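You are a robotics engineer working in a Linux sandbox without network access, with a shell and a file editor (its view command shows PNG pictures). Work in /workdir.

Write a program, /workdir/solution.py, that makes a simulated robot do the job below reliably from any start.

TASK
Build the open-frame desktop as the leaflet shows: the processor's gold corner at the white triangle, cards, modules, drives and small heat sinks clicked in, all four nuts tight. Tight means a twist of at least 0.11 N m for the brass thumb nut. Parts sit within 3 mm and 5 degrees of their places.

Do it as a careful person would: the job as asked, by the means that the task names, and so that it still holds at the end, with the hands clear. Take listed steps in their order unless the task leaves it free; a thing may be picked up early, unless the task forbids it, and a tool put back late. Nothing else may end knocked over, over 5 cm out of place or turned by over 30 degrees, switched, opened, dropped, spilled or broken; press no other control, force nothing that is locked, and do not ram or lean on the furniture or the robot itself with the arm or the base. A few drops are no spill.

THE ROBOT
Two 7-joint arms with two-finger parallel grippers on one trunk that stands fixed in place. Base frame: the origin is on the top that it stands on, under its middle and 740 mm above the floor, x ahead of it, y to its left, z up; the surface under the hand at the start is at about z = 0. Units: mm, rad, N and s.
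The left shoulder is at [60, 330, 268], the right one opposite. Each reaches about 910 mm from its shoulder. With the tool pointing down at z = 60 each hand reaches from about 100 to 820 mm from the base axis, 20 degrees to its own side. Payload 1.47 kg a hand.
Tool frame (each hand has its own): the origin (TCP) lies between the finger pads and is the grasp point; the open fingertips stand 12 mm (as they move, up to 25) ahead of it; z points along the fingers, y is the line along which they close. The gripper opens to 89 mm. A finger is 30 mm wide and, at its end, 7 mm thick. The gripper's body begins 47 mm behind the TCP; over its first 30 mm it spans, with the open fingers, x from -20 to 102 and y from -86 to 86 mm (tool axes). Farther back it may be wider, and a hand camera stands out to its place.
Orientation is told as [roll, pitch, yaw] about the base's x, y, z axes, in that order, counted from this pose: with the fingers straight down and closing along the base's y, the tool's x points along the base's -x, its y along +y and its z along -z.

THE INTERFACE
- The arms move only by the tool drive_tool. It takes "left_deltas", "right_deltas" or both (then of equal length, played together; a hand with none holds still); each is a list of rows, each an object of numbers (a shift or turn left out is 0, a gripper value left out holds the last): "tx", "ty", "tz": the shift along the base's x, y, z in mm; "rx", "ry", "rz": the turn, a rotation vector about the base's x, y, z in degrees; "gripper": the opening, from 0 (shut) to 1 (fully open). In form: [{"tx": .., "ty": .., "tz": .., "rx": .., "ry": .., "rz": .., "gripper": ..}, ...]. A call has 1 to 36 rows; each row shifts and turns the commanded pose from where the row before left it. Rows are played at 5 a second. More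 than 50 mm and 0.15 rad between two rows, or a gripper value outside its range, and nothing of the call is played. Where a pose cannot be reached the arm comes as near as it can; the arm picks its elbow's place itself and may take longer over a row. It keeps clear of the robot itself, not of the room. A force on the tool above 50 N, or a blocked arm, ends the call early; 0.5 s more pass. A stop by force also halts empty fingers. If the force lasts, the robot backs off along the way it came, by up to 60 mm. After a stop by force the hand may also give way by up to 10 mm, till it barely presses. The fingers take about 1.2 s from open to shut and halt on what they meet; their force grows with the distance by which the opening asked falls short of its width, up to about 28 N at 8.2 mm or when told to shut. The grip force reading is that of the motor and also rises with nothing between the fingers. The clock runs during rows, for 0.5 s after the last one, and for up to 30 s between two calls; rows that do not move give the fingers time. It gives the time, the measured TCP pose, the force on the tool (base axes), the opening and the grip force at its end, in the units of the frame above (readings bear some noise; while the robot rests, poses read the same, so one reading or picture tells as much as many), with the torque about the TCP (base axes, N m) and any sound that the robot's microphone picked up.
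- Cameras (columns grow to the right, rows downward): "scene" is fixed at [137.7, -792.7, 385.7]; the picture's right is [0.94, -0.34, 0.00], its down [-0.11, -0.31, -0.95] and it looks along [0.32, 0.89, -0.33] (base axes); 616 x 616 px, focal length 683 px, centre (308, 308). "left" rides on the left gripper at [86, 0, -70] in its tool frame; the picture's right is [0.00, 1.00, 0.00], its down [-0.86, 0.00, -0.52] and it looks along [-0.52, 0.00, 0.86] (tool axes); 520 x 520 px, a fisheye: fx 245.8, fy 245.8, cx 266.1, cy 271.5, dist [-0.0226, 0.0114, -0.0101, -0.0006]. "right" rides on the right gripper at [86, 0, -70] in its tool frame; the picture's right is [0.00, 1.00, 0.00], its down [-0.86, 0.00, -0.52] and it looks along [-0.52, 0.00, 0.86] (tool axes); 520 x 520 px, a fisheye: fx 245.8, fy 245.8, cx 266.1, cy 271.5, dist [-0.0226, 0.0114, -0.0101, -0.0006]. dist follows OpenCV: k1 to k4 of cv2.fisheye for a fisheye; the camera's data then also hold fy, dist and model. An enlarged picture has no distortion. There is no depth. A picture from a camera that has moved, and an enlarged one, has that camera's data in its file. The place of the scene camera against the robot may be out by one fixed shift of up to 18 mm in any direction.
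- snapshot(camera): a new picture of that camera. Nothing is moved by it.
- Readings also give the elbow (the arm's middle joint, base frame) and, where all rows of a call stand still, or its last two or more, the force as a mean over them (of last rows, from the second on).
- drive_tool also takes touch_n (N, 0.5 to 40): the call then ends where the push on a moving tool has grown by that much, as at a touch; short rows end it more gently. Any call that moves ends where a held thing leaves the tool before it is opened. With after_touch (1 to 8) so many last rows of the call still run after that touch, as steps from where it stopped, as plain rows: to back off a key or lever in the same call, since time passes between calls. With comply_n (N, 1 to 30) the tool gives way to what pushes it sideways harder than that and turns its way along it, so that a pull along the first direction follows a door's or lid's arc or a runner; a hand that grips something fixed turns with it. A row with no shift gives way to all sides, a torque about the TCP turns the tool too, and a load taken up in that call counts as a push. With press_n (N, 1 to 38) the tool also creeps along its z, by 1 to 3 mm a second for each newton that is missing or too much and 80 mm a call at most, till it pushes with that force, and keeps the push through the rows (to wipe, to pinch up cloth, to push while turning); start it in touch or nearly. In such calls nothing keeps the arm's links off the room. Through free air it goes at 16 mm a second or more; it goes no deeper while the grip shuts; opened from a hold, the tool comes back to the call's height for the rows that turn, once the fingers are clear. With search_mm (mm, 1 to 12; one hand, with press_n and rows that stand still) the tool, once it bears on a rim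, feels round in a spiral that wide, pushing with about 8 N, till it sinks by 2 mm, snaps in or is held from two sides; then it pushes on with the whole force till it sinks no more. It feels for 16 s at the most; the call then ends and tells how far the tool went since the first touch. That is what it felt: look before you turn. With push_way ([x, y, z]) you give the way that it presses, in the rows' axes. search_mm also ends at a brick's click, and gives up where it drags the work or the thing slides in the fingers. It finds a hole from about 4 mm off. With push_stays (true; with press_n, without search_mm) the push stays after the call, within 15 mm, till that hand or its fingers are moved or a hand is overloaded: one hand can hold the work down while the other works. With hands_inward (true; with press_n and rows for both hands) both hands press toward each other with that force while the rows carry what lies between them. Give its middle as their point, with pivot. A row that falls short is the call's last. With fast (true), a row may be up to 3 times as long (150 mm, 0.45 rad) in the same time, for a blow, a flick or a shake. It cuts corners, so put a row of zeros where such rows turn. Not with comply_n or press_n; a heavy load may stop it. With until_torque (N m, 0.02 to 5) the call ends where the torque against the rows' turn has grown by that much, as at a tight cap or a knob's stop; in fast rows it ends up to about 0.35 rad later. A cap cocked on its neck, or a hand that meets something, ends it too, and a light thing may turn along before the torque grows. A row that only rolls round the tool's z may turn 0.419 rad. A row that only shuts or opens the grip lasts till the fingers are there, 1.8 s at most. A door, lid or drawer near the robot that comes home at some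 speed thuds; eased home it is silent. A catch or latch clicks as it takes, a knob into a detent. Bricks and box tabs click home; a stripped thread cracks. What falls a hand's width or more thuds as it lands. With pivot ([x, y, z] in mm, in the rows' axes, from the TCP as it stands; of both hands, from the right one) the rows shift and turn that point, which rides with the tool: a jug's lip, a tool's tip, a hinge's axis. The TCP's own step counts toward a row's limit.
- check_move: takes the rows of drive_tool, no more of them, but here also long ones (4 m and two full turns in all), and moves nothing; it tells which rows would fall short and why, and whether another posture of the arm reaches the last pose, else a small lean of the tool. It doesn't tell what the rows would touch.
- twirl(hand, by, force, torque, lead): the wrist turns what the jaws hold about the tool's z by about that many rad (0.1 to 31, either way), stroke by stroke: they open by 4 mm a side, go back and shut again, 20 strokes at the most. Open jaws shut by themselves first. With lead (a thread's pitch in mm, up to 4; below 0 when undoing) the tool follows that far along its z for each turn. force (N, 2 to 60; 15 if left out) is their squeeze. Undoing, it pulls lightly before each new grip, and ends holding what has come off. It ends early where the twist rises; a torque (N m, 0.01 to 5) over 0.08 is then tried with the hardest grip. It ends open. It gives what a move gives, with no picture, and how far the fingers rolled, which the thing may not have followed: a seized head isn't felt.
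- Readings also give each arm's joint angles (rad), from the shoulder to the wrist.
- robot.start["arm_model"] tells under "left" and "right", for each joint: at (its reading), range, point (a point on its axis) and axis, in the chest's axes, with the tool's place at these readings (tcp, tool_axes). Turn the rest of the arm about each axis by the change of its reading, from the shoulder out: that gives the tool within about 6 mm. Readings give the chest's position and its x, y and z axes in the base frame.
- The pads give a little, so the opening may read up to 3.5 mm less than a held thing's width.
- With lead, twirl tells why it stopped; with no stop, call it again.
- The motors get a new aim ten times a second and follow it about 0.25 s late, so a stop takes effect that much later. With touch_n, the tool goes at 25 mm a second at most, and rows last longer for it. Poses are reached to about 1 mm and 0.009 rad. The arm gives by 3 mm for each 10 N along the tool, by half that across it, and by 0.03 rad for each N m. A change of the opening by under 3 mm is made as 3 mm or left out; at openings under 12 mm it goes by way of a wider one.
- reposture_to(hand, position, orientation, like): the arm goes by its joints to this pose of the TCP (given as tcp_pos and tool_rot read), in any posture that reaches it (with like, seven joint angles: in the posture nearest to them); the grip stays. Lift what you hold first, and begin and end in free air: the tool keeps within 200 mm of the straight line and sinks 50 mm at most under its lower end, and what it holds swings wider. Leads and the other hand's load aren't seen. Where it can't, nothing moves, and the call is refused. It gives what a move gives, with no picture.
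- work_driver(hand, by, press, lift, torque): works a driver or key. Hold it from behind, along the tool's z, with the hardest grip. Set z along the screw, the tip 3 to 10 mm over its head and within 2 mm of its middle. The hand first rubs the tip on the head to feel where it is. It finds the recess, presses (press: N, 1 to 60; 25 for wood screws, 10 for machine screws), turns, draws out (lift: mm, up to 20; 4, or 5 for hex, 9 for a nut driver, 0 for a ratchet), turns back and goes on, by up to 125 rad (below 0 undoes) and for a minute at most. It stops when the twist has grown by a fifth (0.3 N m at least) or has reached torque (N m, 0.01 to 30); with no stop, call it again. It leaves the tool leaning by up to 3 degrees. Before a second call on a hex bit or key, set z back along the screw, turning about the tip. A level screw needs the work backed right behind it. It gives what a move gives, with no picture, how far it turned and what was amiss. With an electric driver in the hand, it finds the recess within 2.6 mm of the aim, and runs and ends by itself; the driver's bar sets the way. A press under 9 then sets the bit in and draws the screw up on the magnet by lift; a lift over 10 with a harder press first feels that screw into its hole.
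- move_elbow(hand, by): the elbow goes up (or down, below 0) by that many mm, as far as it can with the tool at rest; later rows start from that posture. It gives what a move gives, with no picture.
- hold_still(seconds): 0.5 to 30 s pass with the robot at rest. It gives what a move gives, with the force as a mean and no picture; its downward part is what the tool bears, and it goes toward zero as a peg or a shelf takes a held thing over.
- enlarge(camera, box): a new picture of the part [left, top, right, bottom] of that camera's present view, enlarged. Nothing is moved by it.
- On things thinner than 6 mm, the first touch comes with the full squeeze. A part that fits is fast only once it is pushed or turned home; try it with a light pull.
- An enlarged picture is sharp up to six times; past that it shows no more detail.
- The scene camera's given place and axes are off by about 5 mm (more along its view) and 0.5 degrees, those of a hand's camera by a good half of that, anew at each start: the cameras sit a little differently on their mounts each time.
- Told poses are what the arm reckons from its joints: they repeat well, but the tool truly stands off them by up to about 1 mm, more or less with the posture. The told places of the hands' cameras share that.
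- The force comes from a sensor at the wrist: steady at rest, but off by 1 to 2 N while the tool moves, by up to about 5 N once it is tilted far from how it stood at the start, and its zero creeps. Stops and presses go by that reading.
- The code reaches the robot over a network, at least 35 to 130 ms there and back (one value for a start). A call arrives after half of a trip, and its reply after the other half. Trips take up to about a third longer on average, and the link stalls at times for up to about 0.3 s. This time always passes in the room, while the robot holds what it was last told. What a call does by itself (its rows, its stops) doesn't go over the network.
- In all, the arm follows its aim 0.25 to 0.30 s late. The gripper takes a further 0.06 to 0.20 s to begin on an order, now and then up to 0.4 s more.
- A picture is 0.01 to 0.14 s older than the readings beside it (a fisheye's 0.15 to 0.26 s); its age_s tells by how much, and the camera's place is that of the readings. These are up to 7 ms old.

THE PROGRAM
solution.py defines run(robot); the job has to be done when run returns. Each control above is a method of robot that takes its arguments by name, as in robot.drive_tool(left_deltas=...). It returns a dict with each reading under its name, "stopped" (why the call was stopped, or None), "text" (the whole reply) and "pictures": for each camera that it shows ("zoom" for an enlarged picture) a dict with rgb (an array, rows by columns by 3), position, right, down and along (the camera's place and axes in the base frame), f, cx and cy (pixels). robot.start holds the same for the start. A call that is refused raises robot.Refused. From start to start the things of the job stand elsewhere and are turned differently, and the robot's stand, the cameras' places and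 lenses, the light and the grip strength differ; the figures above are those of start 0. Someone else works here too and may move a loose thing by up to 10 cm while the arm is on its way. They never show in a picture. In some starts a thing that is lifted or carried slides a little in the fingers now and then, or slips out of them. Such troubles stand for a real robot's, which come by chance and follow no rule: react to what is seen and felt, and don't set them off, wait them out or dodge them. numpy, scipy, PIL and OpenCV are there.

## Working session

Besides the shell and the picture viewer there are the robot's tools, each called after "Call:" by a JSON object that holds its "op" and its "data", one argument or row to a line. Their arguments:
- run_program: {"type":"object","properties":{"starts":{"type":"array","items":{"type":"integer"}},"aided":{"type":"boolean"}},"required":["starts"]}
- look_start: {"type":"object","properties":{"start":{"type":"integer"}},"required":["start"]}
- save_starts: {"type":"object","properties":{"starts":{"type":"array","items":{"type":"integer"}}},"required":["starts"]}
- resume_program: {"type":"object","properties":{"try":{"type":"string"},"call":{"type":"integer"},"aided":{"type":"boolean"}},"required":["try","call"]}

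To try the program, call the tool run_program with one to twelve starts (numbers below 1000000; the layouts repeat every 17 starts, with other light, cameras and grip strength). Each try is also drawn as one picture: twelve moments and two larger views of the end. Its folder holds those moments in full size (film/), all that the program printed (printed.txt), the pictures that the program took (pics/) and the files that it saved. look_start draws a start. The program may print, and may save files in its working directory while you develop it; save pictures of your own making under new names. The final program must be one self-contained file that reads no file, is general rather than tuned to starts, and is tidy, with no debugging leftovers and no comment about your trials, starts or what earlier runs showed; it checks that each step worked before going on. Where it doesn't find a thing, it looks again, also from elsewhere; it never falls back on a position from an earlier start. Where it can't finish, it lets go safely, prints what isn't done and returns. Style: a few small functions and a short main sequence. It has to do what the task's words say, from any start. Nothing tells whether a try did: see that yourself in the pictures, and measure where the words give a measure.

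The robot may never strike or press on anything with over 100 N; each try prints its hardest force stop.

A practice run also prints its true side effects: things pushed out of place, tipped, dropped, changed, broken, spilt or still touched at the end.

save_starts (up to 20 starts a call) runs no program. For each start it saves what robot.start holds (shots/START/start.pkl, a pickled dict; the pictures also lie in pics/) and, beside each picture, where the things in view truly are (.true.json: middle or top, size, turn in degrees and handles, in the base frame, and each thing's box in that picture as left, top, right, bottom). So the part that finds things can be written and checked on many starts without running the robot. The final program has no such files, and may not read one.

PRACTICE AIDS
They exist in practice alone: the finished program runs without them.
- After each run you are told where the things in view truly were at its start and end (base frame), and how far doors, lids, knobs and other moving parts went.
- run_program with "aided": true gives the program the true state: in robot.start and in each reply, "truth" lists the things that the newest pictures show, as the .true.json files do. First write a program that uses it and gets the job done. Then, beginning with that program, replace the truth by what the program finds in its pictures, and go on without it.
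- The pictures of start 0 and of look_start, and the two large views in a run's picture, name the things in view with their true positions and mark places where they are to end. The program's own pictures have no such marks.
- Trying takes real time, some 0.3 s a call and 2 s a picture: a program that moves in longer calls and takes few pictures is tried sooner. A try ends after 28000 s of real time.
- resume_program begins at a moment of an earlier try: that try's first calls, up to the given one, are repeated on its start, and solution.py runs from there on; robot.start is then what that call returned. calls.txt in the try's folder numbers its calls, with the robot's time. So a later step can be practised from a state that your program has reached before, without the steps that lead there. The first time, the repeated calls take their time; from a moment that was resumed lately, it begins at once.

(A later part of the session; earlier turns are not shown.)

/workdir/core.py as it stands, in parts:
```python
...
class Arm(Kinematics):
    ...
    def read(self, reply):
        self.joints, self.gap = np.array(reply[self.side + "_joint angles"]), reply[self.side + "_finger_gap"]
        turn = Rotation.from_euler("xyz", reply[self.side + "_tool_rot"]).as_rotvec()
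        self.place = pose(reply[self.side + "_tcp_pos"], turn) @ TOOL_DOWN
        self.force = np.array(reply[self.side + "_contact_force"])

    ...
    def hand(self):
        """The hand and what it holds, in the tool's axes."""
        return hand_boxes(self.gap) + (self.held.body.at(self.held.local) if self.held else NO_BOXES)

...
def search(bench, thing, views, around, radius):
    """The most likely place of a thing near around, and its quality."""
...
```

View /workdir/start0/pics/000_scene.png

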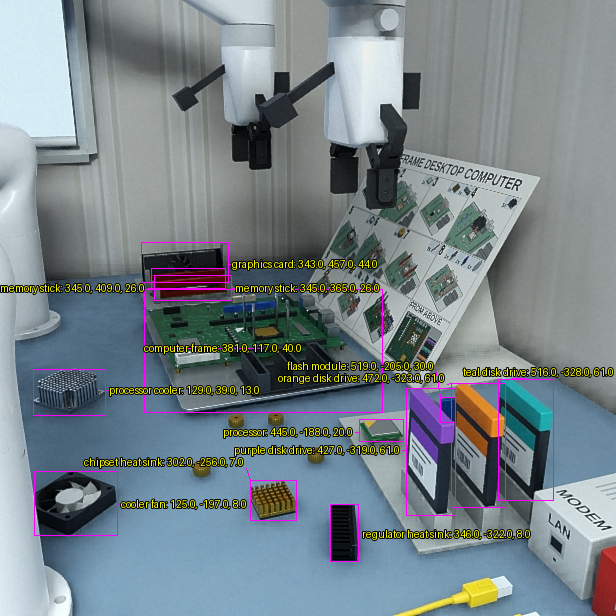

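```bash
cd /workdir; python3 lg.py 019_start42; python3 lg.py 018_start34; python3 lg.py 018 -b | cut -c1-420
```

```text
## 019_start42
0 process @88 S22q.53e1 L[30.6] T.53:1.5 h.37:0.9 <thud> !TEXT heard: e tool; the commanded pose is now the measured one **carry** {slipped out} S269q.60e283 S22q.75e267 {no grip gets  into its place} S130q.46e282 S22q.23e258 S200q.60e311 S22q.17e323 {no grip gets  into its place} S130q.35e249 S22q.29e259 {no grip gets  into its place} S130q.29e188 S22q.37e198 {no grip gets  into its place} S130q.26e164 S22q.29e166 L[37.5,30.6] T.16:1.0 {fingers missed} S130q.44e159 S22q.34e161 {no grip gets  into its place} {RESULT False}
1 chipset @249 S22q.68e1 L[34.0] T.64:1.9 **lift** {slipped out} S130q.56e1 S22q.53e1 L[34.0] T.67:1.8 h.53:0.8 h.43:0.7 f.43:1.2 h.41:0.4 f.37:0.3 z5.5 z0.0 <snap> z-1.6
2 regulat @323 S22q.71e1 L[22.0,56.0] T.68:2.1 h.61:0.6 h.60:0.3 T.60:1.4 h.54:0.1 !363 t1009 retool; the commanded pose is now the measured one'} {slipped out} S295q.61e477 S22q.29e501 L[16.0] T.03:2.7 {is no longer where it was} S130q.42e496 S22q.21e515 S200q.44e371 S22q.26e358 L[16.0,16.0] T.38:1.6 {fingers missed} S130q.31e360 S22q.19e324 S200q.43e492 S22q.20e499 S600q.45e366 S22q.26e366 R[16.0,56.0] T.22:1.8 {fingers missed} S130q.28e375 S22q.24e367 S200q.25e366 S22q.21e368 L[16.0] T.29:2.7 {fingers missed} S130q.28e367 S22q.32e366 R[16.0,56.0] T.26:2.7 GAVEUP {RESULT False}
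3 process @624 S22q.77e2 R[60.0] T.61:1.1 h.54:0.9 h.57:0.3 f.30:1.1 h.57:0.2 f.24:0.2 z53.1 z-2.6 z-2.3 s.48:1.8
4 cooler  @663 S22q.59e1 R[60.0] T.39:1.7 h.43:0.6 h.50:0.2 f.14:0.5 h.47:0.2 f.15:0.4 z26.7 z-2.0 z-2.1 s.35:1.3
5 thumb n @704 S22q.88 R[17.6] T.26:0.7 h.27:0.8 **carry** <thud> {slipped out} S301q.82 S22q.77 L[17.6,17.6] T.49:0.9 h.29:1.2 h.37:0.2 T.57:1.4 h.61:0.5 h.50:0.3 f.40:0.7 h.54:0.3 f.37:0.3 z12.7 z2.3 ST
6 thumb n @804 S22q.88 R[17.6] T.27:0.6 h.25:0.7 h.55:1.4 f.33:0.3 h.54:0.5 f.38:0.2 z11.8 z3.1 ST
7 thumb n @846 S22q.88 R[17.6] T.60:0.5 h.57:0.9 **carry** {slipped out} S249q.70 S22q.80 R[17.6,17.6] T.32:1.4 h.47:0.7 h.40:1.7 T.54:1.7 {fingers missed} h.37:0.8 h.43:0.6 T.61:1.3 h.66:0.8 h.42:1.3 f.15:2.6 h.31:0.2 f.10:0.5 z11.9 z9.1 ~ z4.6 SF {is not home} S130q.62 S22q.78 R[17.6] T.57:1.8 {sticks} S130q.61 S22q.80 R[17.6] T.65:1.6 {sticks} S130q.55 S22q.83 R[17.6] T.63:2.0 {sticks} S130q.56 S22q.81 R[17.6] T.65:1.9 {sticks} {RESULT False}
8 thumb n @1097 S22q.89 R[17.6] T.48:0.6 h.24:0.8 h.55:0.9 f.24:7.3 h.59:0.5 f.23:2.2 z12.9 z-3.4 z-3.5 SF {is not home} S130q.28 S22q.22 S200q.30 S22q.21 L[11.0,17.6] T.28:0.1 {fingers missed} S130q.24 S22q.26 L[11.0,17.6] T.23:1.1 {fingers missed} S130q.30 S22q.20 S200q.25 S22q.22 R[11.0,17.6] T.18:1.9 {fingers missed} S130q.29 S22q.22 S200q.25 S22q.16 L[17.6,17.6] T.16:0.6 {fingers missed} S130q.29 S22q.19 S200q.26 S22q.17 GAVEUP {RESULT False}
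9 memory  @1398 S22q.59e1 L[6.6] T.51:0.4 h.58:0.7 h.37:0.7 f.19:2.4 h.33:0.3 f.14:0.3 z6.2 z2.8 ~ z-1.1 z-1.3 z-1.5 PF PF {is not home} S130q.31e6 S22q.42e1 L[6.6] T.46:0.6 h.35:0.4 h.35:0.2 f.17:2.0 h.33:0.6 f.20:1.5 z5.8 z3.7 ~ z0.1 z0.3 PF PF {is not home} S130q.35e2 S22q.44e1 L[6.6] T.36:0.7 h.36:2.8 h.39:2.7 f.20:0.3 h.37:0.7 f.17:0.4 z5.6 z-3.8 z-6.1 PF PF {is not home} S130q.35e2 S22q.39e1 L[6.6] T.39:0.7 h.36:0.7 h.36:0.2 f.20:0.4 h.33:0.3 f.21:1.0 z5.9 z1.3 z-0.8 PF PF {is not home} GAVEUP {RESULT False}
10 memory @1699 S22q.64e1 L[6.6] T.52:0.5 h.58:0.8 h.34:1.2 f.09:0.8 h.38:0.7 f.07:0.4 z23.9 z24.1 ~ z13.7 % z9.5 % z8.6 z8.8 ~ z-3.8 z-6.7 PF PF {is not home} S130q.41e1 S22q.38e1 L[6.6] T.46:1.4 h.34:0.5 h.38:0.1 f.10:1.1 h.36:0.3 f.06:0.6 z6.7 ~ z2.7 z2.5 % z2.3 % z1.6 z1.7 ~ z-0.6 z-0.4 z-0.6 PF PF {is not home} S130q.29e7 S22q.33e0 L[6.6] T.49:0.2 {fingers missed} S130q.27e1 S22q.40e1 L[6.6] T.49:0.9 {fingers missed} S130q.34e6 S22q.39e2 L[6.6] T.46:0.8 h.35:1.2 h.42:0.5 f.12:1.4 h.36:0.4 f.07:0.1 z24.1 z18.2 ~ z1.8 % z1.7 z1.6 % z0.8 z0.9 z0.7 PF PF {is not home} S130q.30e1 S22q.41e1 L[6.6] GAVEUP {RESULT False}
11 power  @2000 S22q.46e1 R[52.0] T.42:0.4 h.31:0.5 h.33:0.2 f.21:1.3 h.33:0.3 f.15:0.3 z9.2 z7.2 ~ z6.7 z6.6 % z6.8 z6.6 % z6.5 z6.6 ~ z6.4 % z6.4 z6.5 {does not go in} h.32:0.8 h.32:0.2 f.20:0.5 h.30:0.1 f.14:1.1 z8.9 z7.6 ~ z7.0 z6.9 % z6.9 z7.1 % z7.0 z6.9 ~ z6.7 z6.6 % z6.3 z6.5 {does not go in} S130q.43e1 S22q.65e1 L[13.0] T.43:1.6 h.34:0.9 !2105 t5891 rtool; the commanded pose is now the measured one'} {slipped out} S208q.60e1 S22q.69e2 L[42.0,52.0] T.54:0.6 h.37:0.4 !R h.34:0.8 T.47:0.3 h.35:0.5 h.33:1.7 f.21:1.2 h.31:0.3 f.18:0.9 z9.1 z7.2 ~ z6.6 % z6.5 z6.4 % z6.4 z6.2 ~ z6.8 z6.7 % z6.4 z6.5 {does not go in} h.32:1.6 h.30:0.3 f.21:0.5 h.29:0.1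 f.18:0.8 z9.2 z6.8 ~ z6.7 z6.6 % z6.3 z6.2 % z6.3 z6.2 ~ z4.7 % z4.4 z4.5 {does not go in} S130q.37e0 S22q.55e1 L[13.0] T.48:1.9 h.38:8.4 h.33:0.8 f.43:13.2 h.31:0.4 f.49:0.4 z9.1 z4.5 ~ z2.0 <snap> z-0.7
12 flash  @2261 S22q.47e1 L[6.2] T.46:2.0 h.33:0.7 h.32:0.4 f.37:0.7 h.31:0.1 f.33:0.3 z6.9 z2.3 <snap> z-1.2
13 coin c @2297 S22q.52e1 L[3.2] T.69:1.5 h.28:5.6 h.12:0.8 f.46:0.3 h.13:0.2 f.43:0.5 z8.9 z1.9 z-0.3 PF PF {is not home} S130q.74e2 S22q.68e2 {no grip gets  into its place} S130q.74e2 S22q.76e2 {no grip gets  into its place} S130q.73e2 S22q.63e1 {no grip gets  into its place} S130q.66e2 S22q.60e2 {no grip gets  into its place} S130q.57e2 S22q.76e2 {no grip gets  into its place} S130q.70e2 S22q.61e1 {no grip gets  into its place} {RESULT False}
14 networ @2467 S22q.44e4 L[24.0] {there is no free way for left arm} S22q.51e4 L[24.0] {there is no free way for left arm} S22q.42e4 L[24.0] T.37:1.0 {sticks} S22q.48e5 L[24.0,52.0,1.6] T.38:0.2 !2518 t6899 dld thing left the tool; the commanded pose is no'} {slipped out} S130q.72e167 S22q.13e157 S200q.56e176 S22q.27e125 L[62.0,24.0] T.04:2.1 {is no longer where it was} S130q.37e4 S22q.46e5 L[24.0,52.0,1.6] T.39:0.2 h.39:0.8 **carry** <thud> {slipped out} S156q.44e178 S22q.08e152 S226q.66e231 S22q.17e214 S600q.76e523 S22q.11e529 S600q.77e526 S22q.16e546 L[1.6,24.0] T.09:4.7 {is no longer where it was} {RESULT False}
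15 graphi @2757 S22q.70e4 L[15.4] T.76:0.4 h.66:0.7 **carry** {slipped out} !R S130q.59e4 S22q.63e4 L[47.7,15.4] T.54:0.6 h.51:0.9 h.51:5.1 T.72:1.8 h.68:0.6 h.64:1.4 f.38:0.9 h.61:0.4 f.34:0.3 z8.5 z-0.5 z-0.3 <snap> PT
16 orange @2864 S22q.44e2 L[11.6] T.47:1.7 h.46:20.3 h.35:0.4 f.38:1.9 h.39:0.2 f.37:0.1 z23.7 z0.3 <snap> z-1.2
17 teal d @2904 S22q.54e1 R[11.6] T.46:0.5 h.34:1.3 **carry** {slipped out} S271q.67e56 S22q.46e2 L[69.6,11.6] T.41:1.4 h.43:0.7 h.34:0.6 T.62:1.3 h.27:1.0 h.28:1.2 f.43:1.6 h.23:1.2 f.41:0.7 z23.5 z18.3 ~ z-0.6 <snap> z-1.9
18 purple @2999 S22q.48e2 L[11.6] T.57:1.6 !3016 t8088 dld thing left the tool; the commanded pose is no'} {slipped out} S130q.50e1 S22q.59e1 L[11.6] T.60:1.9 h.37:0.4 h.29:0.6 f.35:2.3 h.38:0.5 f.34:0.4 z23.6 z18.1 ~ z-0.7 z-0.6 <snap> z-2.0 {SAY The desktop is built.}
## 018_start34
0 process @89 S22q.53e2 L[30.6] T.52:2.3 h.34:0.9 h.27:0.7 f.30:1.8 h.30:0.9 f.23:0.5 z6.7 z1.3 z0.3
1 chipset @127 S22q.54e1 L[34.0] T.65:1.3 h.56:0.2 h.42:0.5 f.48:0.3 h.38:0.4 f.42:0.2 z6.3 z2.0 ~ z0.5 <snap> z-1.8
2 regulat @170 S22q.69e1 L[22.0,56.0] T.64:0.5 h.53:1.0 h.31:0.8 T.47:2.2 h.52:0.8 h.45:0.5 f.25:2.2 h.30:0.2 f.24:0.2 z6.4 z0.0 <snap> z-1.2
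3 process @232 S22q.64e1 L[60.0] T.44:0.5 h.39:0.8 h.48:0.4 f.30:1.9 h.46:0.3 f.26:0.2 z52.9 z-1.4
4 cooler  @268 S22q.60e2 L[60.0] T.43:1.7 h.40:0.5 h.45:0.2 f.29:0.3 h.41:0.3 f.26:0.2 z27.1 z-1.4
5 thumb n @305 S22q.89e91 L[17.6] T.58:1.2 h.61:0.6 h.59:0.7 f.19:0.7 h.57:0.4 f.20:1.5 z12.4 z5.4 ST
6 thumb n @347 S22q.65e46 R[17.6] T.67:0.5 h.55:1.3 h.27:0.2 f.32:1.8 h.26:0.5 f.31:0.1 z11.4 z3.1 ST
7 thumb n @390 S22q.89e1 L[17.6] T.60:2.0 h.58:0.5 h.57:0.3 f.53:1.6 h.57:0.1 f.51:0.5 z11.8 z2.9 z2.8 ST
8 thumb n @433 S22q.87e312 L[17.6] T.59:1.7 h.59:0.7 h.60:0.8 f.46:0.4 h.57:0.3 f.50:0.2 z11.6 z2.7 ST
9 memory  @475 S22q.60e1 L[6.6] T.57:0.6 h.54:0.4 h.39:0.8 f.43:0.6 h.40:0.2 f.39:0.2 z6.5 z-0.6 <snap> z-1.7
10 memory @512 S22q.59e1 L[6.6] T.57:0.6 h.53:0.5 h.42:0.3 f.41:1.0 h.39:0.2 f.23:0.3 z5.6 z-0.1 z0.1 <snap> PT
11 power  @565 S22q.67e1 R[52.0,13.0] T.48:0.4 h.37:0.8 h.40:1.4 T.46:2.6 h.29:0.8 h.33:0.7 f.51:0.7 h.32:0.4 f.45:0.9 z9.1 z6.6 ~ z4.2 z4.5 ~ z4.4 z4.7 {does not go in} h.35:0.3 h.34:0.3 f.56:0.3 h.32:0.5 f.51:0.8 z8.7 z5.4 ~ z3.4 z3.7 ~ z3.7 z3.9 {does not go in} S22q.52e2 L[13.0] T.47:1.9 h.31:0.6 h.33:0.5 f.53:0.2 h.33:0.1 f.53:0.6 z9.1 z4.6 ~ z3.3 z3.4 ~ z1.6 z0.2 <snap> PT
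12 flash  @704 S22q.41e1 L[6.2] T.51:1.4 h.33:0.5 h.35:0.5 f.46:0.4 h.32:0.5 f.44:0.5 z6.3 <snap> z-0.8
13 coin c @739 S22q.47e1 L[3.2] T.54:0.8 h.00:0.0 h.24:1.1 f.48:0.5 h.19:0.6 f.51:0.4 z9.2 z1.5 <snap> z-2.5
14 networ @778 S22q.52e4 L[22.5,10.6] T.46:0.5 h.47:0.5 h.30:0.8 T.61:2.5 h.42:0.7 h.47:1.1 f.48:1.9 h.49:0.3 f.39:0.2 z8.5 z0.3 <snap> PT
15 graphi @864 S22q.67e5 L[15.4] T.67:0.6 h.58:0.6 h.62:0.3 f.20:2.5 h.61:0.7 f.16:0.4 z9.1 z3.2 ~ z-0.4 z-0.7 <snap> PT
16 orange @925 S22q.50e1 R[11.6] T.62:0.3 h.46:0.5 h.27:1.0 f.54:1.6 h.23:0.9 f.53:0.3 z24.4 z18.0 ~ z-0.2 z0.2 <snap> z-1.7
17 teal d @965 S22q.47e1 R[11.6] T.48:0.4 h.35:0.6 h.29:0.6 f.42:0.4 h.24:0.8 f.40:0.4 z24.2 z15.8 ~ z-2.4 <snap> z-3.9
18 purple @1005 S22q.43e1 R[11.6] T.41:0.3 h.36:0.2 h.32:0.2 f.44:0.9 h.27:0.2 f.44:0.3 z24.0 z19.2 ~ z0.5 <snap> z-1.5 {SAY The desktop is built.}
## 018_start34
11 power  @565 S22q.67e1 R[52.0,13.0] T.48:0.4 h.37:0.8 h.40:1.4 T.46:2.6 h.29:0.8 h.33:0.7 f.51:0.7 h.32:0.4 f.45:0.9 z9.1 z6.6 ~ z4.2 z4.5 ~ z4.4 z4.7 {does not go in} h.35:0.3 h.34:0.3 f.56:0.3 h.32:0.5 f.51:0.8 z8.7 z5.4 ~ z3.4 z3.7 ~ z3.7 z3.9 {does not go in} S22q.52e2 L[13.0] T.47:1.9 h.31:0.6 h.33:0.5 f.53:0.2 h.33:0.1 f.53:0.6 z9.1 z4.6 ~ z3.3 z3.4 ~ z1.6 z0.2 <snap> PT
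## 018_start36
2 regulat @187 S22q.44e0 R[22.0,56.0] T.49:0.7 h.44:1.5 h.40:0.4 T.23:1.4 h.16:0.9 h.11:0.4 f.22:1.5 h.09:0.4 f.22:0.3 z6.6 z1.8 ~ z-0.8 z-1.8 PF PF {is not home} S22q.46e4 L[56.0,16.0] T.26:1.8 h.47:0.4 h.49:0.3 T.45:5.7 h.40:0.8 h.28:0.7 f.25:2.5 h.29:0.4 f.24:0.3 z6.1 z0.7 <snap> z-0.7
15 graphi @915 S22q.57e6 L[47.7,15.4] T.55:0.4 h.52:1.7 h.45:0.8 T.66:3.8 h.67:1.9 h.58:0.9 f.23:2.2 h.58:0.2 f.14:0.3 z9.0 z-0.9 z-1.5 PF PF {is not home} S22q.54e5 L[15.4] T.64:0.9 h.60:0.3 h.60:0.7 f.26:1.5 h.58:0.6 f.15:0.4 z9.4 z-0.5 z-0.6 <snap> PT
18 purple @1169 S22q.43e2 R[11.6] T.59:1.9 h.17:1.0 h.11:1.5 f.45:0.8 h.14:1.2 f.42:0.4 z25.4 z25.1 ~ z18.6 ~ z15.7 z15.8 {does not go in} h.14:0.8 h.13:0.5 f.42:0.3 h.15:2.1 f.40:0.3 z33.5 z33.6 ~ z14.8 ~ z13.9 {does not go in} S22q.44e2 L[11.6] T.45:0.2 h.24:2.1 h.24:1.9 f.40:2.5 h.28:1.4 f.38:0.3 z23.3 z1.1 <snap> z-0.6 {SAY The desktop is built.}
## 018_start39
2 regulat @190 S22q.49e5 L[22.0,56.0] T.48:0.4 h.51:2.4 h.52:0.4 T.25:1.6 h.16:0.8 h.13:0.5 f.26:0.9 h.07:0.3 f.22:0.3 z5.9 z1.7 ~ z0.2 z0.1 z-0.5 !261 t420 drirce on the tool passed its limit at 50 N (the re'} PF PF {is not home} S22q.38e18 L[56.0,56.0] T.41:10.9 {is no longer where it was} S22q.43e6 R[16.0,56.0] T.29:1.5 h.17:1.7 !R h.30:0.7 T.47:3.8 h.44:1.8 h.41:1.2 f.28:2.3 h.22:0.4 f.26:0.2 z5.7 z1.2 <snap> z-0
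11 power  @689 S22q.67e1 R[52.0,13.0] T.49:0.8 h.34:0.8 h.39:4.5 T.37:2.9 h.21:0.8 h.29:0.9 f.51:1.2 h.28:0.3 f.52:0.3 z9.0 z5.3 ~ z3.7 ~ z2.9 {does not go in} h.29:0.3 h.29:0.5 f.53:0.5 h.29:0.6 f.48:0.2 z8.3 z5.6 ~ z2.5 ~ z2.1 {does not go in} S22q.50e1 L[13.0] T.39:0.3 h.34:0.8 h.25:4.7 f.40:1.2 h.29:0.5 f.37:0.6 z9.2 z8.4 ~ z5.3 ~ z4.8 {does not go in} S22q.52e1 R[13.0] T.32:0.7 h.10:1.3 h.15:2.6 f.48:2.8 h.15:0.
16 orange @1066 S22q.31e2 L[11.6] T.33:2.0 !1084 t2384 dld thing left the tool; the commanded pose is no'} {slipped out} S22q.15e24 S150q.38e163 S22q.17e165 S600q.44e889 S22q.22e897 {no grip gets  into its place} S22q.18e871 S150q.50e772 S22q.19e755 S600q.35e125 S22q.22e140 L[11.6,11.6] T.14:2.3 {fingers missed} S22q.20e163 S150q.26e74 S22q.27e81 {no grip gets  into its place} S22q.20e74 S150q.28e72 S22q.27e69 {no gr
17 teal d @1423 S22q.51e2 R[11.6] T.43:0.4 h.37:1.2 h.32:1.1 f.30:1.1 h.26:0.4 f.41:2.9 z23.7 z23.0 ~ z19.8 z19.4 ~ z14.1 z13.5 {does not go in} h.29:1.8 h.35:1.2 f.36:0.6 h.35:1.6 f.42:0.3 z24.2 z22.9 ~ z14.8 z14.5 ~ z5.0 z4.0 z-0.2 PF PF {is not home} S22q.18e69 S150q.40e178 S22q.14e165 S600q.47e424 S22q.23e388 L[11.6,11.6] T.17:4.1 {fingers missed} S22q.22e388 S150q.30e504 S22q.17e492 L[11.6,11.6] T.23:3.5 {finger
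## 018_start44
1 chipset @128 S22q.69e1 R[34.0] T.64:0.8 {fingers missed} S22q.61e1 R[34.0] T.64:0.5 h.53:0.4 h.29:1.0 f.37:0.1 h.21:0.3 f.31:0.5 z5.7 z-0.9 <snap> z-2.3
12 flash  @621 S22q.64e1 R[6.2] T.55:0.9 h.12:1.9 h.14:1.6 f.06:0.8 h.30:5.1 f.08:0.2 z40.6 z39.6 ~ z34.7 z36.7 ~ z38.5 z39.1 {does not go in} h.33:1.0 h.11:0.8 f.07:0.2 h.18:20.4 f.10:0.2 z62.8 z63.0 ~ z67.0 z65.7 ~ z65.5 z65.6 {does not go in} S22q.63e1 L[6.2] T.30:1.5 {fingers missed} S22q.60e1 R[22.8] !705 t1732 retop); the commanded pose is now the measured one'} !take TROUBLE stop); the commanded pose is now th
13 coin c @733 S22q.04e246 S150q.55e230 S22q.48e231 L[20.0] T.01:0.8 {is no longer where it was} S22q.54e215 L[3.2] T.61:2.4 {fingers missed} S22q.44e232 L[3.2] T.61:7.4 {is no longer where it was} S22q.49e226 L[3.2] T.48:0.5 {fingers missed} S22q.41e226 L[3.2] T.57:8.6 {is no longer where it was} S22q.60e216 L[3.2] T.45:0.5 {fingers missed} S22q.39e211 R[3.2] T.50:9.7 {is no longer where it was} {RESULT False}
17 teal d @1093 S22q.03e395 S150q.11e408 S22q.12e420 S600q.58e2 S22q.53e2 L[11.6] T.61:0.5 h.36:0.6 h.38:0.4 f.36:0.5 h.39:0.3 f.36:0.3 z23.8 z23.1 ~ z20.2 z20.1 ~ z16.2 z16.3 {does not go in} h.36:7.2 h.39:0.4 f.33:2.7 h.40:0.2 f.36:1.1 z24.4 z23.7 ~ z2.7 <snap> z0.9
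## 018_start46
9 memory  @523 S22q.59e0 R[6.6] T.61:0.7 h.46:1.3 !543 t1456 retool; the commanded pose is now the measured one'}
## 018_start47
0 process @87 S22q.38e2 R[30.6] T.53:0.8 h.33:1.1 !106 t204 reptool; the commanded pose is now the measured one'}
```

```bash
cd /workdir; cat > t14.py <<'E'
import glob,re,sys
for f in sorted(glob.glob('runs/01[2-9]*/dev.txt')+glob.glob('runs/02*/dev.txt')):
    T=open(f).read().split('=====')[1:]; n=0; out=[]
    for t in T:
        L=t.splitlines(); inj=-9
        for i,l in enumerate(L):
            if l.startswith('INJECT'): inj=i
            if l.startswith('SAY') and 'slipped' in l and i-inj>7:
                c=[x for x in L[max(0,i-5):i] if re.match(r'\s+\d+ t',x)][-2:]
                out.append('   '+L[0].strip()[:12]+' | '+' || '.join(re.sub(r"\{hand.*?\}|\{\}|t\d+ |F \[.*?\]|, the.*|; the.*",'',x.strip())[:120] for x in c))
    print(f.split('/')[1],len(T),'parts',len(re.findall(r"gripper:0\}|gripper: 0\}",open(f).read())),'grips'); print('\n'.join(out)) if out else 0
E
python3 t14.py | cut -c1-260
```

```text
012_start10 1 parts 0 grips
012_start2 3 parts 0 grips
013_start2 0 parts 0 grips
014_start0 12 parts 0 grips
014_start12 8 parts 0 grips
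014_start2 19 parts 0 grips
014_start5 19 parts 0 grips
015_start12 0 parts 0 grips
016_start17 0 parts 0 grips
016_start18 0 parts 0 grips
016_start19 0 parts 0 grips
016_start20 0 parts 0 grips
016_start21 0 parts 0 grips
016_start22 0 parts 0 grips
016_start23 0 parts 0 grips
016_start24 0 parts 0 grips
016_start25 0 parts 0 grips
017_start26 0 parts 0 grips
017_start27 0 parts 0 grips
017_start28 0 parts 0 grips
017_start29 0 parts 0 grips
017_start30 0 parts 0 grips
017_start31 0 parts 0 grips
017_start32 0 parts 0 grips
017_start33 0 parts 0 grips
018_start34 19 parts 0 grips
018_start36 19 parts 0 grips
018_start39 19 parts 0 grips
   16 orange di | 1083 drive l 4x{ty: -0.37, tz: 16.03, ry: 0.28}  -> [494.7, -212.7, 125.3]  g 11.5 || 1084 drive l 3x{tz: 45.0}  -> [494.4, -212.5, 170.3]  g 0.0 {'stopped': ' the held thing left the tool
018_start44 19 parts 0 grips
018_start46 10 parts 0 grips
018_start47 1 parts 0 grips
019_start35 0 parts 0 grips
019_start37 19 parts 7 grips
   0 processor | 139 repos r   -> [403.3, 89.0, 146.7]  g 0.0 {'stopped': ' the held thing left the tool
   8 thumb nut | 1057 drive l 3x{tz: 38.0}  -> [107.2, -94.0, 92.3]  g 17.9 || 1060 repos l   -> [369.8, 3.6, 137.9]  g 0.0 {'stopped': ' the held thing left the tool
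   12 flash mod | 1478 repos r   -> [232.7, 109.6, 253.8]  g 0.0 {'stopped': ' the held thing left the tool
019_start38 0 parts 0 grips
019_start40 19 parts 7 grips
019_start41 19 parts 7 grips
019_start42 19 parts 7 grips
   2 regulator  | 362 repos l   -> [307.8, 329.7, 621.1]  g 29.7 || 363 repos r   -> [455.7, 215.9, 94.3]  g 23.9 {'stopped': ' the held thing left the tool
   11 power mod | 2102 drive l 3x{tz: 38.0}  -> [276.2, -88.8, 104.1]  g 12.9 || 2105 repos l   -> [303.8, 67.2, 123.9]  g 0.0 {'stopped': ' the held thing left the tool
   14 network c | 2517 drive l 5x{tx: -0.7, ty: 0.7, tz: 22.91, rx: -0.03, ry: -0.24} {touch_n: 4.5} -> [136.9, 568.2, 62.7]  g 23.9 || 2518 drive l 3x{tz: 38.0}  -> [136.6, 568.1, 101.5]  g 0.0 {'stopped': ' the held thing left the tool
   18 purple di | 3015 drive l 5x{tx: -0.36, ty: -0.25, tz: 22.94, rx: 0.21, ry: -0.08, rz: -0.25} {touch_n: 4.5} -> [472.2, -187.6, 131.0 || 3016 drive l 3x{tz: 38.0}  -> [472.5, -187.7, 170.0]  g 0.0 {'stopped': ' the held thing left the tool
019_start43 19 parts 7 grips
   7 thumb nut | 900 drive r 3x{tx: -0.79, ty: 0.11, tz: -5.12, rx: -0.04, ry: -0.76, rz: 0.29} {touch_n: 4} -> [312.1, 106.8, 109.7]  g  || 901 drive r 9x{tz: -19.71} {touch_n: 4} -> [308.5, 108.3, 99.9]  g 0.0 {'stopped': ' the force on the tool changed by a
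019_start45 19 parts 7 grips
   2 regulator  | 200 repos l   -> [382.9, 199.0, 111.4]  g 16.1 || 205 drive l 7x{tx: 0.11, ty: 0.19, tz: -32.89, rx: 0.11, ry: -0.25, rz: 0.04} {touch_n: 4} -> [383.0, 198.3, 79.4]  g 16
   13 coin cell | 1118 repos r   -> [551.0, -105.0, 278.9]  g 0.0 {'stopped': ' the held thing left the tool
019_start50 19 parts 6 grips
   2 regulator  | 276 repos l   -> [307.5, 329.4, 620.5]  g 64.5 || 277 repos r   -> [424.1, 31.3, 154.0]  g 0.0 {'stopped': ' the held thing left the tool
```

```bash
cd /workdir; python3 lg.py 018_start34 6 -v | tail -22 | cut -c1-330; grep -h -A1 "twirl" runs/018_start34/dev.txt | sed -n 1,8p | cut -c1-700
```

```text
  377 t757 drive r 9x{tz: -19.44} {touch_n: 4} -> [430.8,146.3,107.0] F [0.3,1.6,0.0] g 18.0 {'stopped': ' touch'}
HEIGHT feel [-0.6,-0.1,3.1]
  378 t758 drive r 1x{tz: -2.0} {} -> [430.8,146.3,107.0] F [-0.5,1.7,2.5] g 18.0 
  379 t759 drive r 1x{tx: -0.08,ty: 0.01,tz: -1.35} {} -> [430.8,146.3,107.0] F [-1.2,1.1,4.1] g 18.0 
  380 t760 drive r 1x{tx: -0.15,ty: -0.05,tz: -0.87} {} -> [430.8,146.3,107.0] F [-1.8,0.3,6.0] g 18.0 
  381 t760 drive r 1x{tx: 0.23,ty: 0.04,tz: 4.22,rz: 0.11} {} -> [430.8,146.3,107.0] F [0.7,3.8,-0.5] g 18.0 
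HEIGHT set_ [-0.6,-0.1,3.1]
  382 t820 twirl r  {hand: right,by: 16,lead: 0.7,torque: 0.16} -> [430.4,146.5,105.0] F [0.4,0.4,-0.8] g 27.5 {'fingers rolled': 16.005,'strokes': 7} J [0.74,0.6,0.22,1.58,-0.15,1.0,0.2
     TEXT head pan,tilt: [0.175,1.091] | fingers rolled: 16.005 | strokes: 7
  383 t821 drive r 3x{tx: 0.4,ty: -0.2,tz: -0.3,rx: 0.98,ry: 0.04,rz: 16.89} {} -> [431.2,145.8,105.4] F [0.1,0.4,-0.7] g 27.5 
  384 t882 twirl r  {hand: right,by: 16,lead: 0.7,torque: 0.16} -> [430.8,146.9,104.2] F [0.2,0.4,-1.1] g 26.5 {'fingers rolled': 16.005,'strokes': 7} J [0.7,0.6,0.27,1.59,-0.19,0.99,0.2
     TEXT head pan,tilt: [0.175,1.091] | fingers rolled: 16.005 | strokes: 7
  385 t883 drive r 3x{ty: -0.6,tz: -0.3,rx: 0.68,ry: 0.78,rz: 17.12} {} -> [431.0,146.7,103.9] F [0.2,0.8,-1.0] g 26.5 
  386 t913 twirl r  {hand: right,by: 16,lead: 0.7,torque: 0.16} -> [430.4,146.6,104.0] F [0.3,0.6,-1.0] g 26.8 {'stopped': 'it turns too hard,or the strokes slip,at about 0.15 N','fingers ro
     TEXT head pan,tilt: [0.175,1.091] | fingers rolled: 3.857 | strokes: 4 | stopped: it turns too hard,or the strokes slip,at about 0.15 N m
  387 t916 drive r 12x{tx: 0.4,ty: -0.3,tz: -0.3,rx: 0.68,ry: 0.31,rz: 81.19} {} -> [430.4,147.0,104.4] F [0.5,0.6,-0.8] g 26.8 
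  388 t931 twirl r  {hand: right,by: 16,lead: 0.7,torque: 0.16} -> [430.8,146.7,104.3] F [0.2,0.8,-1.0] g 27.5 {'stopped': 'the twist at the wrist rose to the torque asked for','fingers rolled
     TEXT head pan,tilt: [0.175,1.091] | fingers rolled: 0.471 | strokes: 2 | stopped: the twist at the wrist rose to the torque asked for
screw_down SCREWED True from 3.1 (196.1s)
  389 t932 drive r 1x{gripper: 0.29} {} -> [430.8,146.7,104.3] F [0.1,0.8,-0.9] g 27.5 
  390 t933 drive r 4x{tx: 0.73,ty: 0.1,tz: 65.0} {} -> [431.3,146.7,169.3] F [0.3,0.9,-0.9] g 27.5 
RESULT True
  341 t599 twirl l  {hand: left, by: 16, lead: 0.7, torque: 0.16} -> [380.6, 144.8, 103.8] F [-0.7, -0.2, 0.5] g 26.5 {'fingers rolled': 16.005, 'strokes': 7} J [0.36, -0.11, 0.17, 2.55, 0.02, 0.73, -0.3] E [76.0, 314.0, 565.0]
     TEXT head pan, tilt: [0.175, 1.091] | fingers rolled: 16.005 | strokes: 7
--
  343 t660 twirl l  {hand: left, by: 16, lead: 0.7, torque: 0.16} -> [380.7, 145.1, 100.6] F [-0.3, 0.4, 0.6] g 27.5 {'fingers rolled': 16.005, 'strokes': 7} J [0.31, -0.1, 0.21, 2.55, 0.04, 0.71, -0.32] E [77.0, 313.0, 565.0]
     TEXT head pan, tilt: [0.175, 1.091] | fingers rolled: 16.005 | strokes: 7
--
  345 t710 twirl l  {hand: left, by: 16, lead: 0.7, torque: 0.16} -> [380.7, 144.6, 99.3] F [-0.4, 0.0, 0.4] g 28.0 {'stopped': 'the twist at the wrist rose to the torque asked for', 'fingers rolled': 7.819, 'strokes': 6} J [0.33, -0.1, 0.2, 2.56, 0.02, 0.71, -0.82] E [78.0, 313.0, 565.0]
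     TEXT head pan, tilt: [0.175, 1.091] | fingers rolled: 7.819 | strokes: 6 | stopped: the twist at the wrist rose to the torque asked for
```

```bash
cd /workdir; python3 - <<'E'
import glob,re
for f in sorted(glob.glob('runs/01[89]*/dev.txt')):
    for t in open(f).read().split('=====')[1:]:
        if 'thumb' not in t[:20]: continue
        L=t.splitlines(); o=[]
        for i,l in enumerate(L):
            if l.startswith('HEIGHT'): o.append('z%s'%l.split(',')[-1].strip(' ]'))
            if 'search_mm' in l and 'TEXT' not in l: o.append('~')
            if ' twirl ' in l and 'TEXT' not in l:
                z=re.search(r'-> \[(.*?)\]',l).group(1).split(',')[2]; ro=re.search(r'rolled[^\d-]*([-\d.]+)',L[i+1]+l); st=re.search(r"'stopped': '(.{0,22})",l)
                o.append('tw(z%s r%s %s)'%(z.strip(),ro and ro.group(1),st.group(1) if st else ''))
            if l.startswith('screw_down'): o.append(l.split()[2][0]+';')
        o=[x for k,x in enumerate(o) if k==0 or x!=o[k-1]]
        print(f[5:16].replace('_start','/'),t[:3].strip(),' '.join(o)[:330])
E
```

```text
018/34 5 z12.4 z5.4 tw(z103.8 r16.005 ) tw(z100.6 r16.005 ) tw(z99.3 r7.819 the twist at the wrist) T;
018/34 6 z11.4 z3.1 tw(z105.0 r16.005 ) tw(z104.2 r16.005 ) tw(z104.0 r3.857 it turns too hard, or ) tw(z104.3 r0.471 the twist at the wrist) T;
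018/34 7 z11.8 z2.9 z2.8 tw(z104.1 r16.005 ) tw(z102.3 r10.105 ) tw(z100.8 r6.894 the twist at the wrist) T;
018/34 8 z11.6 z2.7 tw(z103.9 r16.005 ) tw(z101.7 r16.005 ) tw(z101.0 r1.536 the twist at the wrist) T;
018/36 5 z12.3 z5.0 tw(z105.3 r16.005 ) tw(z103.6 r16.005 ) tw(z101.8 r8.063 the twist at the wrist) T;
018/36 6 z11.6 z9.6 ~ z4.4 tw(z102.5 r16.005 ) tw(z99.2 r16.005 ) tw(z98.3 r5.62 the twist at the wrist) T;
018/36 7 z11.5 z4.9 tw(z104.3 r16.005 ) tw(z102.4 r13.073 ) tw(z101.4 r2.862 the twist at the wrist) T;
018/36 8 z12.5 z3.6 tw(z103.8 r16.005 ) tw(z97.8 r15.359 ) tw(z96.9 r7.418 the twist at the wrist) T;
018/39 5 z12.1 z3.8 tw(z103.3 r16.005 ) tw(z101.5 r16.005 ) tw(z100.8 r7.069 the twist at the wrist) T;
018/39 6 z11.4 z4.1 tw(z104.8 r16.005 ) tw(z102.5 r16.005 ) tw(z102.2 r5.411 the twist at the wrist) T;
018/39 7 z11.4 z8.6 ~ z4.0 tw(z103.2 r16.005 ) tw(z106.5 r1.937 the arm was blocked (f) tw(z104.8 r8.831 ) tw(z103.1 r9.844 the twist at the wrist) T;
018/39 8 z11.8 z4.9 tw(z103.6 r16.005 ) tw(z102.5 r15.359 ) tw(z102.4 r3.299 the twist at the wrist) T;
018/44 5 z12.7 z9.9 ~ z5.4 tw(z105.3 r3.054 the arm was blocked; t) tw(z103.0 r15.708 ) tw(z100.1 r15.708 ) tw(z98.0 r4.52 the twist at the wrist) T;
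018/44 6 z12.0 z3.6 tw(z103.6 r16.005 ) tw(z100.7 r16.005 ) tw(z100.3 r5.184 the twist at the wrist) T;
018/44 7 z12.2 z8.3 ~ z3.7 tw(z103.5 r16.005 ) tw(z101.5 r16.005 ) tw(z100.6 r3.752 it turns too hard, or ) tw(z99.7 r0.471 the twist at the wrist) T;
018/44 8 z11.6 z7.3 ~ z3.0 tw(z104.6 r2.705 the arm was blocked (f) tw(z104.3 r2.426 the arm was blocked; t) tw(z103.8 r2.426 the arm was blocked; t) tw(z100.4 r15.708 the arm was blocked; t) tw(z97.8 r11.973 the twist at the wrist) T;
018/46 5 z11.8 z3.9 tw(z104.2 r16.005 ) tw(z102.1 r16.005 ) tw(z100.5 r7.505 the twist at the wrist) T;
018/46 6 z12.2 z3.5 tw(z104.0 r16.005 ) tw(z102.0 r16.005 ) tw(z101.3 r6.877 the twist at the wrist) T;
018/46 7 z12.1 z2.7 tw(z103.8 r16.005 ) tw(z101.0 r13.073 ) tw(z100.3 r3.002 the twist at the wrist) T;
018/46 8 z12.8 z3.4 tw(z106.0 r3.037 the arm was blocked; t) tw(z103.5 r15.708 ) tw(z100.3 r13.91 the twist at the wrist) T;
019/37 5 z12.3 z7.5 ~ z2.8 tw(z102.8 r16.005 ) tw(z100.6 r15.359 ) tw(z99.6 r7.313 the twist at the wrist) T;
019/37 6 z12.0 z5.7 z5.5 tw(z110.8 r4.66 the grip shut on nothi) tw(z111.1 r0.0 the jaws are shut, and) tw(z110.9 r0.0 the jaws are shut, and) tw(z111.0 r0.0 the jaws are shut, and) tw(z111.2 r0.0 the jaws are shut, and) F;
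019/37 7 z12.0 z2.2 z2.3 tw(z104.0 r4.363 the grip shut on nothi) tw(z103.7 r0.0 the jaws are shut, and) tw(z102.8 r0.0 the jaws are shut, and) tw(z102.7 r0.0 the jaws are shut, and) F;
019/37 8 
019/40 5 z11.9 z4.7 z1.5 tw(z106.5 r16.005 ) tw(z103.7 r15.359 ) tw(z101.4 r8.5 the twist at the wrist) T;
019/40 6 z11.5 z2.5 tw(z102.8 r16.005 ) tw(z103.0 r0.157 the arm was blocked (f) tw(z103.1 r0.0 the arm was blocked; t) tw(z103.1 r0.017 the arm was blocked (f) tw(z101.3 r16.005 ) tw(z100.0 r5.166 the twist at the wrist) T;
019/40 7 z11.8 z2.4 tw(z103.5 r16.005 ) tw(z101.3 r10.542 ) tw(z97.9 r7.016 the twist at the wrist) T;
019/40 8 z11.1 z2.9 z2.8 tw(z102.7 r16.005 ) tw(z104.5 r14.975 ) tw(z108.0 r1.518 it turns too hard, or ) tw(z108.3 r0.0 the jaws are shut, and) tw(z108.1 r0.0 the jaws are shut, and) tw(z108.3 r0.0 the jaws are shut, and) F;
019/41 5 z12.5 z7.2 ~ z2.2 tw(z102.9 r16.005 ) tw(z100.8 r15.359 ) tw(z99.5 r6.824 the twist at the wrist) T;
019/41 6 z11.9 z7.0 z7.1 tw(z110.8 r4.363 the grip shut on nothi) tw(z110.8 r0.0 the jaws are shut, and) tw(z110.7 r0.0 the jaws are shut, and) F; z11.9 z8.1 ~ z2.7 z2.6 tw(z103.2 r16.005 ) tw(z100.7 r15.359 ) tw(z99.9 r7.243 the twist at the wrist) T;
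019/41 7 
019/41 8 z11.0 z8.3 ~ z3.2 tw(z101.7 r16.005 ) tw(z101.4 r12.217 ) tw(z99.6 r5.986 the twist at the wrist) T;
019/42 5 z12.7 z2.3 tw(z104.3 r16.005 ) tw(z99.3 r15.359 ) tw(z97.6 r16.005 ) tw(z97.5 r3.7 the twist at the wrist) T;
019/42 6 z11.8 z3.1 tw(z104.3 r16.005 ) tw(z101.4 r15.359 ) tw(z97.6 r15.359 ) tw(z96.3 r4.625 the twist at the wrist) T;
019/42 7 z11.9 z9.1 ~ z4.6 tw(z109.9 r9.407 the grip shut on nothi) tw(z109.8 r0.0 the jaws are shut, and) tw(z109.9 r0.0 the jaws are shut, and) F;
019/42 8 z12.9 z-3.4 z-3.5 tw(z94.9 r0.524 the grip shut on nothi) tw(z96.7 r16.005 ) tw(z96.6 r16.005 ) tw(z96.8 r16.005 ) tw(z97.6 r15.359 ) tw(z96.3 r15.359 ) F;
019/43 5 
019/43 6 z12.1 z3.6 z4.3 tw(z105.3 r16.005 ) tw(z103.0 r15.533 ) tw(z101.8 r11.606 the twist at the wrist) T;
019/43 7 z11.7 z11.9 z7.9 ~ z3.0 tw(z104.1 r16.005 ) tw(z102.1 r15.359 ) tw(z102.4 r5.236 the twist at the wrist) T;
019/43 8 z12.0 z1.7 tw(z102.0 r5.044 ) tw(z102.4 r16.005 ) tw(z101.5 r15.359 ) tw(z99.8 r1.012 the twist at the wrist) T;
019/45 5 z12.2 z4.8 z2.5 tw(z104.8 r16.005 ) tw(z102.8 r16.005 ) tw(z101.4 r9.111 the twist at the wrist) T;
019/45 6 z11.9 z2.8 tw(z103.7 r16.005 ) tw(z101.0 r13.701 ) tw(z97.4 r7.767 the twist at the wrist) T;
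019/45 7 
019/45 8 z11.4 z3.2 tw(z103.1 r15.307 it turns too hard, or ) tw(z103.4 r0.611 the twist at the wrist) T;
019/50 5 z12.1 z6.8 tw(z105.7 r16.005 ) tw(z100.8 r16.005 ) tw(z98.2 r12.322 the twist at the wrist) T;
019/50 6 z12.2 z3.1 tw(z105.0 r16.005 ) tw(z98.9 r15.359 ) tw(z96.4 r6.65 the twist at the wrist) T;
019/50 7 z11.2 z3.1 z3.0 tw(z102.0 r16.005 ) tw(z103.2 r0.0 the arm was blocked; t) tw(z102.4 r15.882 ) tw(z101.2 r5.986 the twist at the wrist) T;
019/50 8 z11.1 z6.5 z7.6 tw(z106.0 r4.887 the grip shut on nothi) tw(z105.7 r0.0 the jaws are shut, and) tw(z105.6 r0.0 the jaws are shut, and) tw(z104.6 r0.0 the jaws are shut, and) tw(z104.5 r0.0 the jaws are shut, and) F;
```

```bash
cd /workdir; python3 - <<'E'
import glob,re,collections
D=collections.defaultdict(list)
F=lambda l:eval(re.search(r'F (\[.*?\])',l).group(1))
for f in sorted(glob.glob('runs/01[89]*/dev.txt')):
    for t in open(f).read().split('=====')[1:]:
        L=[l for l in t.splitlines() if re.match(r'\s+\d+ t\d',l)]; name=t.split('\n')[0].split(None,1)[1]
        for i,l in enumerate(L):
            if re.search(r'touch_n: (4.5|15)\}',l):
                j=max(k for k in range(i) if 'touch_n: 5}' in L[k]); free=F(L[j-1])[2]
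                D[name].append('%.1f%s'%(free-F(l)[2],('!' if 'stopped' in l else ''))+('' if abs(F(l)[2]-F(L[i+1])[2])<.9 or 'tz: 38' not in L[i+1] else '/%.1f'%(free-F(L[i+1])[2])))
for k,v in D.items(): print(k,*v)
E
python3 lg.py 019_start45 13 -v | head -40 | cut -c1-190
```

```text
processor 0.4 0.2 0.4 0.6 0.2 1.0 0.3 0.6 0.5 0.6
chipset heat sink 0.2 0.4 0.3 -0.2 0.2 0.5 0.4 0.5
regulator heat sink 0.5 0.4 0.4 0.3 0.5 0.4 0.3 0.2 0.6 0.3 0.7 1.4
processor cooler 1.5 1.1 1.5 1.3 1.3 1.6 1.2 1.6 1.4
cooler fan 0.5 0.3 0.0 0.5 0.7 0.6 0.4 0.5
thumb nut 0.7 0.3 0.3! -0.1! -0.2! -0.9! -0.7! -0.1! 0.3 -0.1 0.1 0.7 0.1 0.3 0.4 0.2 0.4 0.1 -0.1! -1.7! 0.3 0.1 0.4 0.6 0.4 0.3 0.4 0.2 0.2 0.4 0.4 -2.3! -1.9! -1.6! -3.3! 0.2 0.2 0.7 0.0 0.4 0.6 0.5 0.2 0.2 0.4 0.0 0.4 0.2 0.4 0.6 0.4 0.1 0.1 0.4 0.4 -0.1 0.6
memory stick 0.6 0.9 0.1 0.1 0.2 0.7 0.9 0.6 0.4 0.8 0.6 0.4 0.4 0.6 0.9 0.7 0.7 0.8 0.2 0.5 0.0 0.3
power module 0.7 0.3 0.6 0.3 0.6 0.9 0.5 0.3 0.8 0.8 0.2 0.7 0.1
flash module 0.5 0.6 0.4 0.8 0.4 0.1 0.5 -0.2 0.2
coin cell 2.6 0.2 0.3 0.1 0.5 2.9 0.0
network card 0.7 1.0 0.8 0.0 0.3 0.3 0.9/-0.3 0.8 1.1 0.5 0.6 0.6 0.7 0.7
graphics card 1.8 1.7 1.4 1.7 1.4 1.7 1.1 1.6 1.0! 1.7 1.8 1.3 1.4
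orange disk drive 1.0 1.7 1.1 1.2 1.5 1.3 1.2 1.4 1.2 1.3
teal disk drive 1.4 1.2 1.6 1.1 1.2 1.0 1.5 1.2 1.1 1.2 1.0 1.3 1.2
purple disk drive 1.4 1.3 0.4 1.1 1.2 1.8 0.9 1.5 1.2 1.3
## 019_start45
 13 coin cell
STATE 13 call 1098 real 5618
search coin cell r22 q0.36 at [543.0,-109.8,17.2] up [0.0,0.0,1.0] err [-1.0,0.2,-0.8] (0.4s)
choose coin cell right [(3.2,[0.0,0.0,38.0],[0.0,0.0,-1.0],1.9)] (2.2s)
  1107 t3018 drive r 1x{gripper: 0.13} {} -> [478.8,-149.1,183.2] F [-0.8,0.1,-0.4] g 10.8 
  fit take #1110 q0.48 d [-0.04,-0.49,-0.01] [0.0,0.0,-2.9] f1476 err [-1.0,-0.3,-0.8]
  1111 t3022 drive r 2x{tx: 0.04,ty: -0.43,tz: -20.01,rx: -0.05,ry: 0.03,rz: -2.89} {} -> [543.0,-109.4,91.5] F [0.3,0.7,-0.1] g 10.8 
  1112 t3025 drive r 12x{tx: 0.06,ty: -0.06,tz: -45.0} {touch_n: 5} -> [543.1,-109.7,46.4] F [0.1,0.7,-0.2] g 10.8 
  1113 t3026 drive r 1x{gripper: 0.0} {} -> [543.3,-109.7,46.4] F [0.3,0.2,-0.1] g 3.6 
  1114 t3028 drive r 5x{tx: 0.36,ty: 0.54,tz: 22.69,rx: -0.02,ry: 0.13,rz: 0.29} {touch_n: 4.5} -> [543.2,-108.8,68.8] F [0.1,-0.9,-3.0] g 3.6 
  1115 t3029 drive r 3x{tz: 38.0} {} -> [543.4,-108.8,107.1] F [0.0,-0.2,-3.2] g 4.1 
  fit check_hold #1117 q0.25 d [0.05,0.33,1.16] [-0.3,0.0,-0.2] f1284 err [-1.7,-2.1,-2.0]
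choose coin cell right [(5.1,[0.0,0.0,40.0],[-0.01,0.0,-1.0],0.0)] (0.2s)
  1118 t3033 repos r  {hand: right} -> [551.0,-105.0,278.9] F [0.4,0.6,2.6] g 0.0 {'stopped': ' the held thing left the tool; the commanded pose is no','heard': 'thud','stopped (right hand)'
     TEXT head pan,tilt: [0.239,1.127] | heard: thud | stopped (right hand): the held thing left the tool; the commanded pose is now the measured one
offer TROUBLE the coin cell slipped out of the fingers
SAY coin cell: the coin cell slipped out of the fingers
STATE s1127 call 1127 real 5659
  truth [(1127,[577.0,-17.0,18.0],32)]
search coin cell r133 q0.60 at [560.0,-100.3,7.7] up [-0.06,0.02,1.0] err [15.0,6.7,-71.3] (16.7s)
STATE s1136 call 1136 real 5692
  truth [(1136,[577.0,-17.0,18.0],32)]
search coin cell r22 q0.66 at [529.8,-91.2,12.5] up [0.02,0.13,-0.99] err [-47.2,-74.2,-5.5] (18.6s)
choose coin cell right [(3.2,[0.0,12.0,-15.0],[0.0,0.0,1.0],2.7)] (4.0s)
  1137 t3087 drive r 1x{gripper: 0.13} {} -> [452.4,-133.5,150.6] F [-0.1,0.6,-0.9] g 10.8 
  1138 t3089 repos r  {hand: right} -> [548.2,-100.9,139.5] F [0.3,0.7,0.0] g 10.8 {'stopped': ' the force on the tool passed its limit at 53 N (the re','stopped (right hand)': 'the force on
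take TROUBLE stopped (right hand): the force on the tool passed its limit at 53 N (the readings are from after the stop); the commanded pose is now the measured one
SAY coin cell: stopped (right hand): the force on the tool passed its limit at 53 N (the readings are from after the stop); the commanded pose is now the measured one
STATE s1147 call 1147 real 5739
  truth [(1147,[566.0,47.0,18.0],45)]
search coin cell r130 q0.38 at [555.1,3.6,149.1] up [-0.35,0.11,0.93] err [-21.9,20.6,131.1] (24.0s)
STATE s1157 call 1157 real 5779
  truth [(1157,[566.0,47.0,18.0],45)]
search coin cell r22 q0.94 at [555.5,-1.1,8.4] up [-0.01,0.08,1.0] err [-10.5,-48.1,-9.6] (32.3s)
choose TROUBLE no grip gets the coin cell into its place
SAY coin cell: no grip gets the coin cell into its place
STATE s1167 call 1167 real 5830
  truth [(1167,[566.0,47.0,18.0],45)]
search coin cell r130 q0.66 at [553.4,-0.7,16.5] up [0.1,0.07,0.99] err [-12.6,-47.7,-1.5] (35.5s)
```

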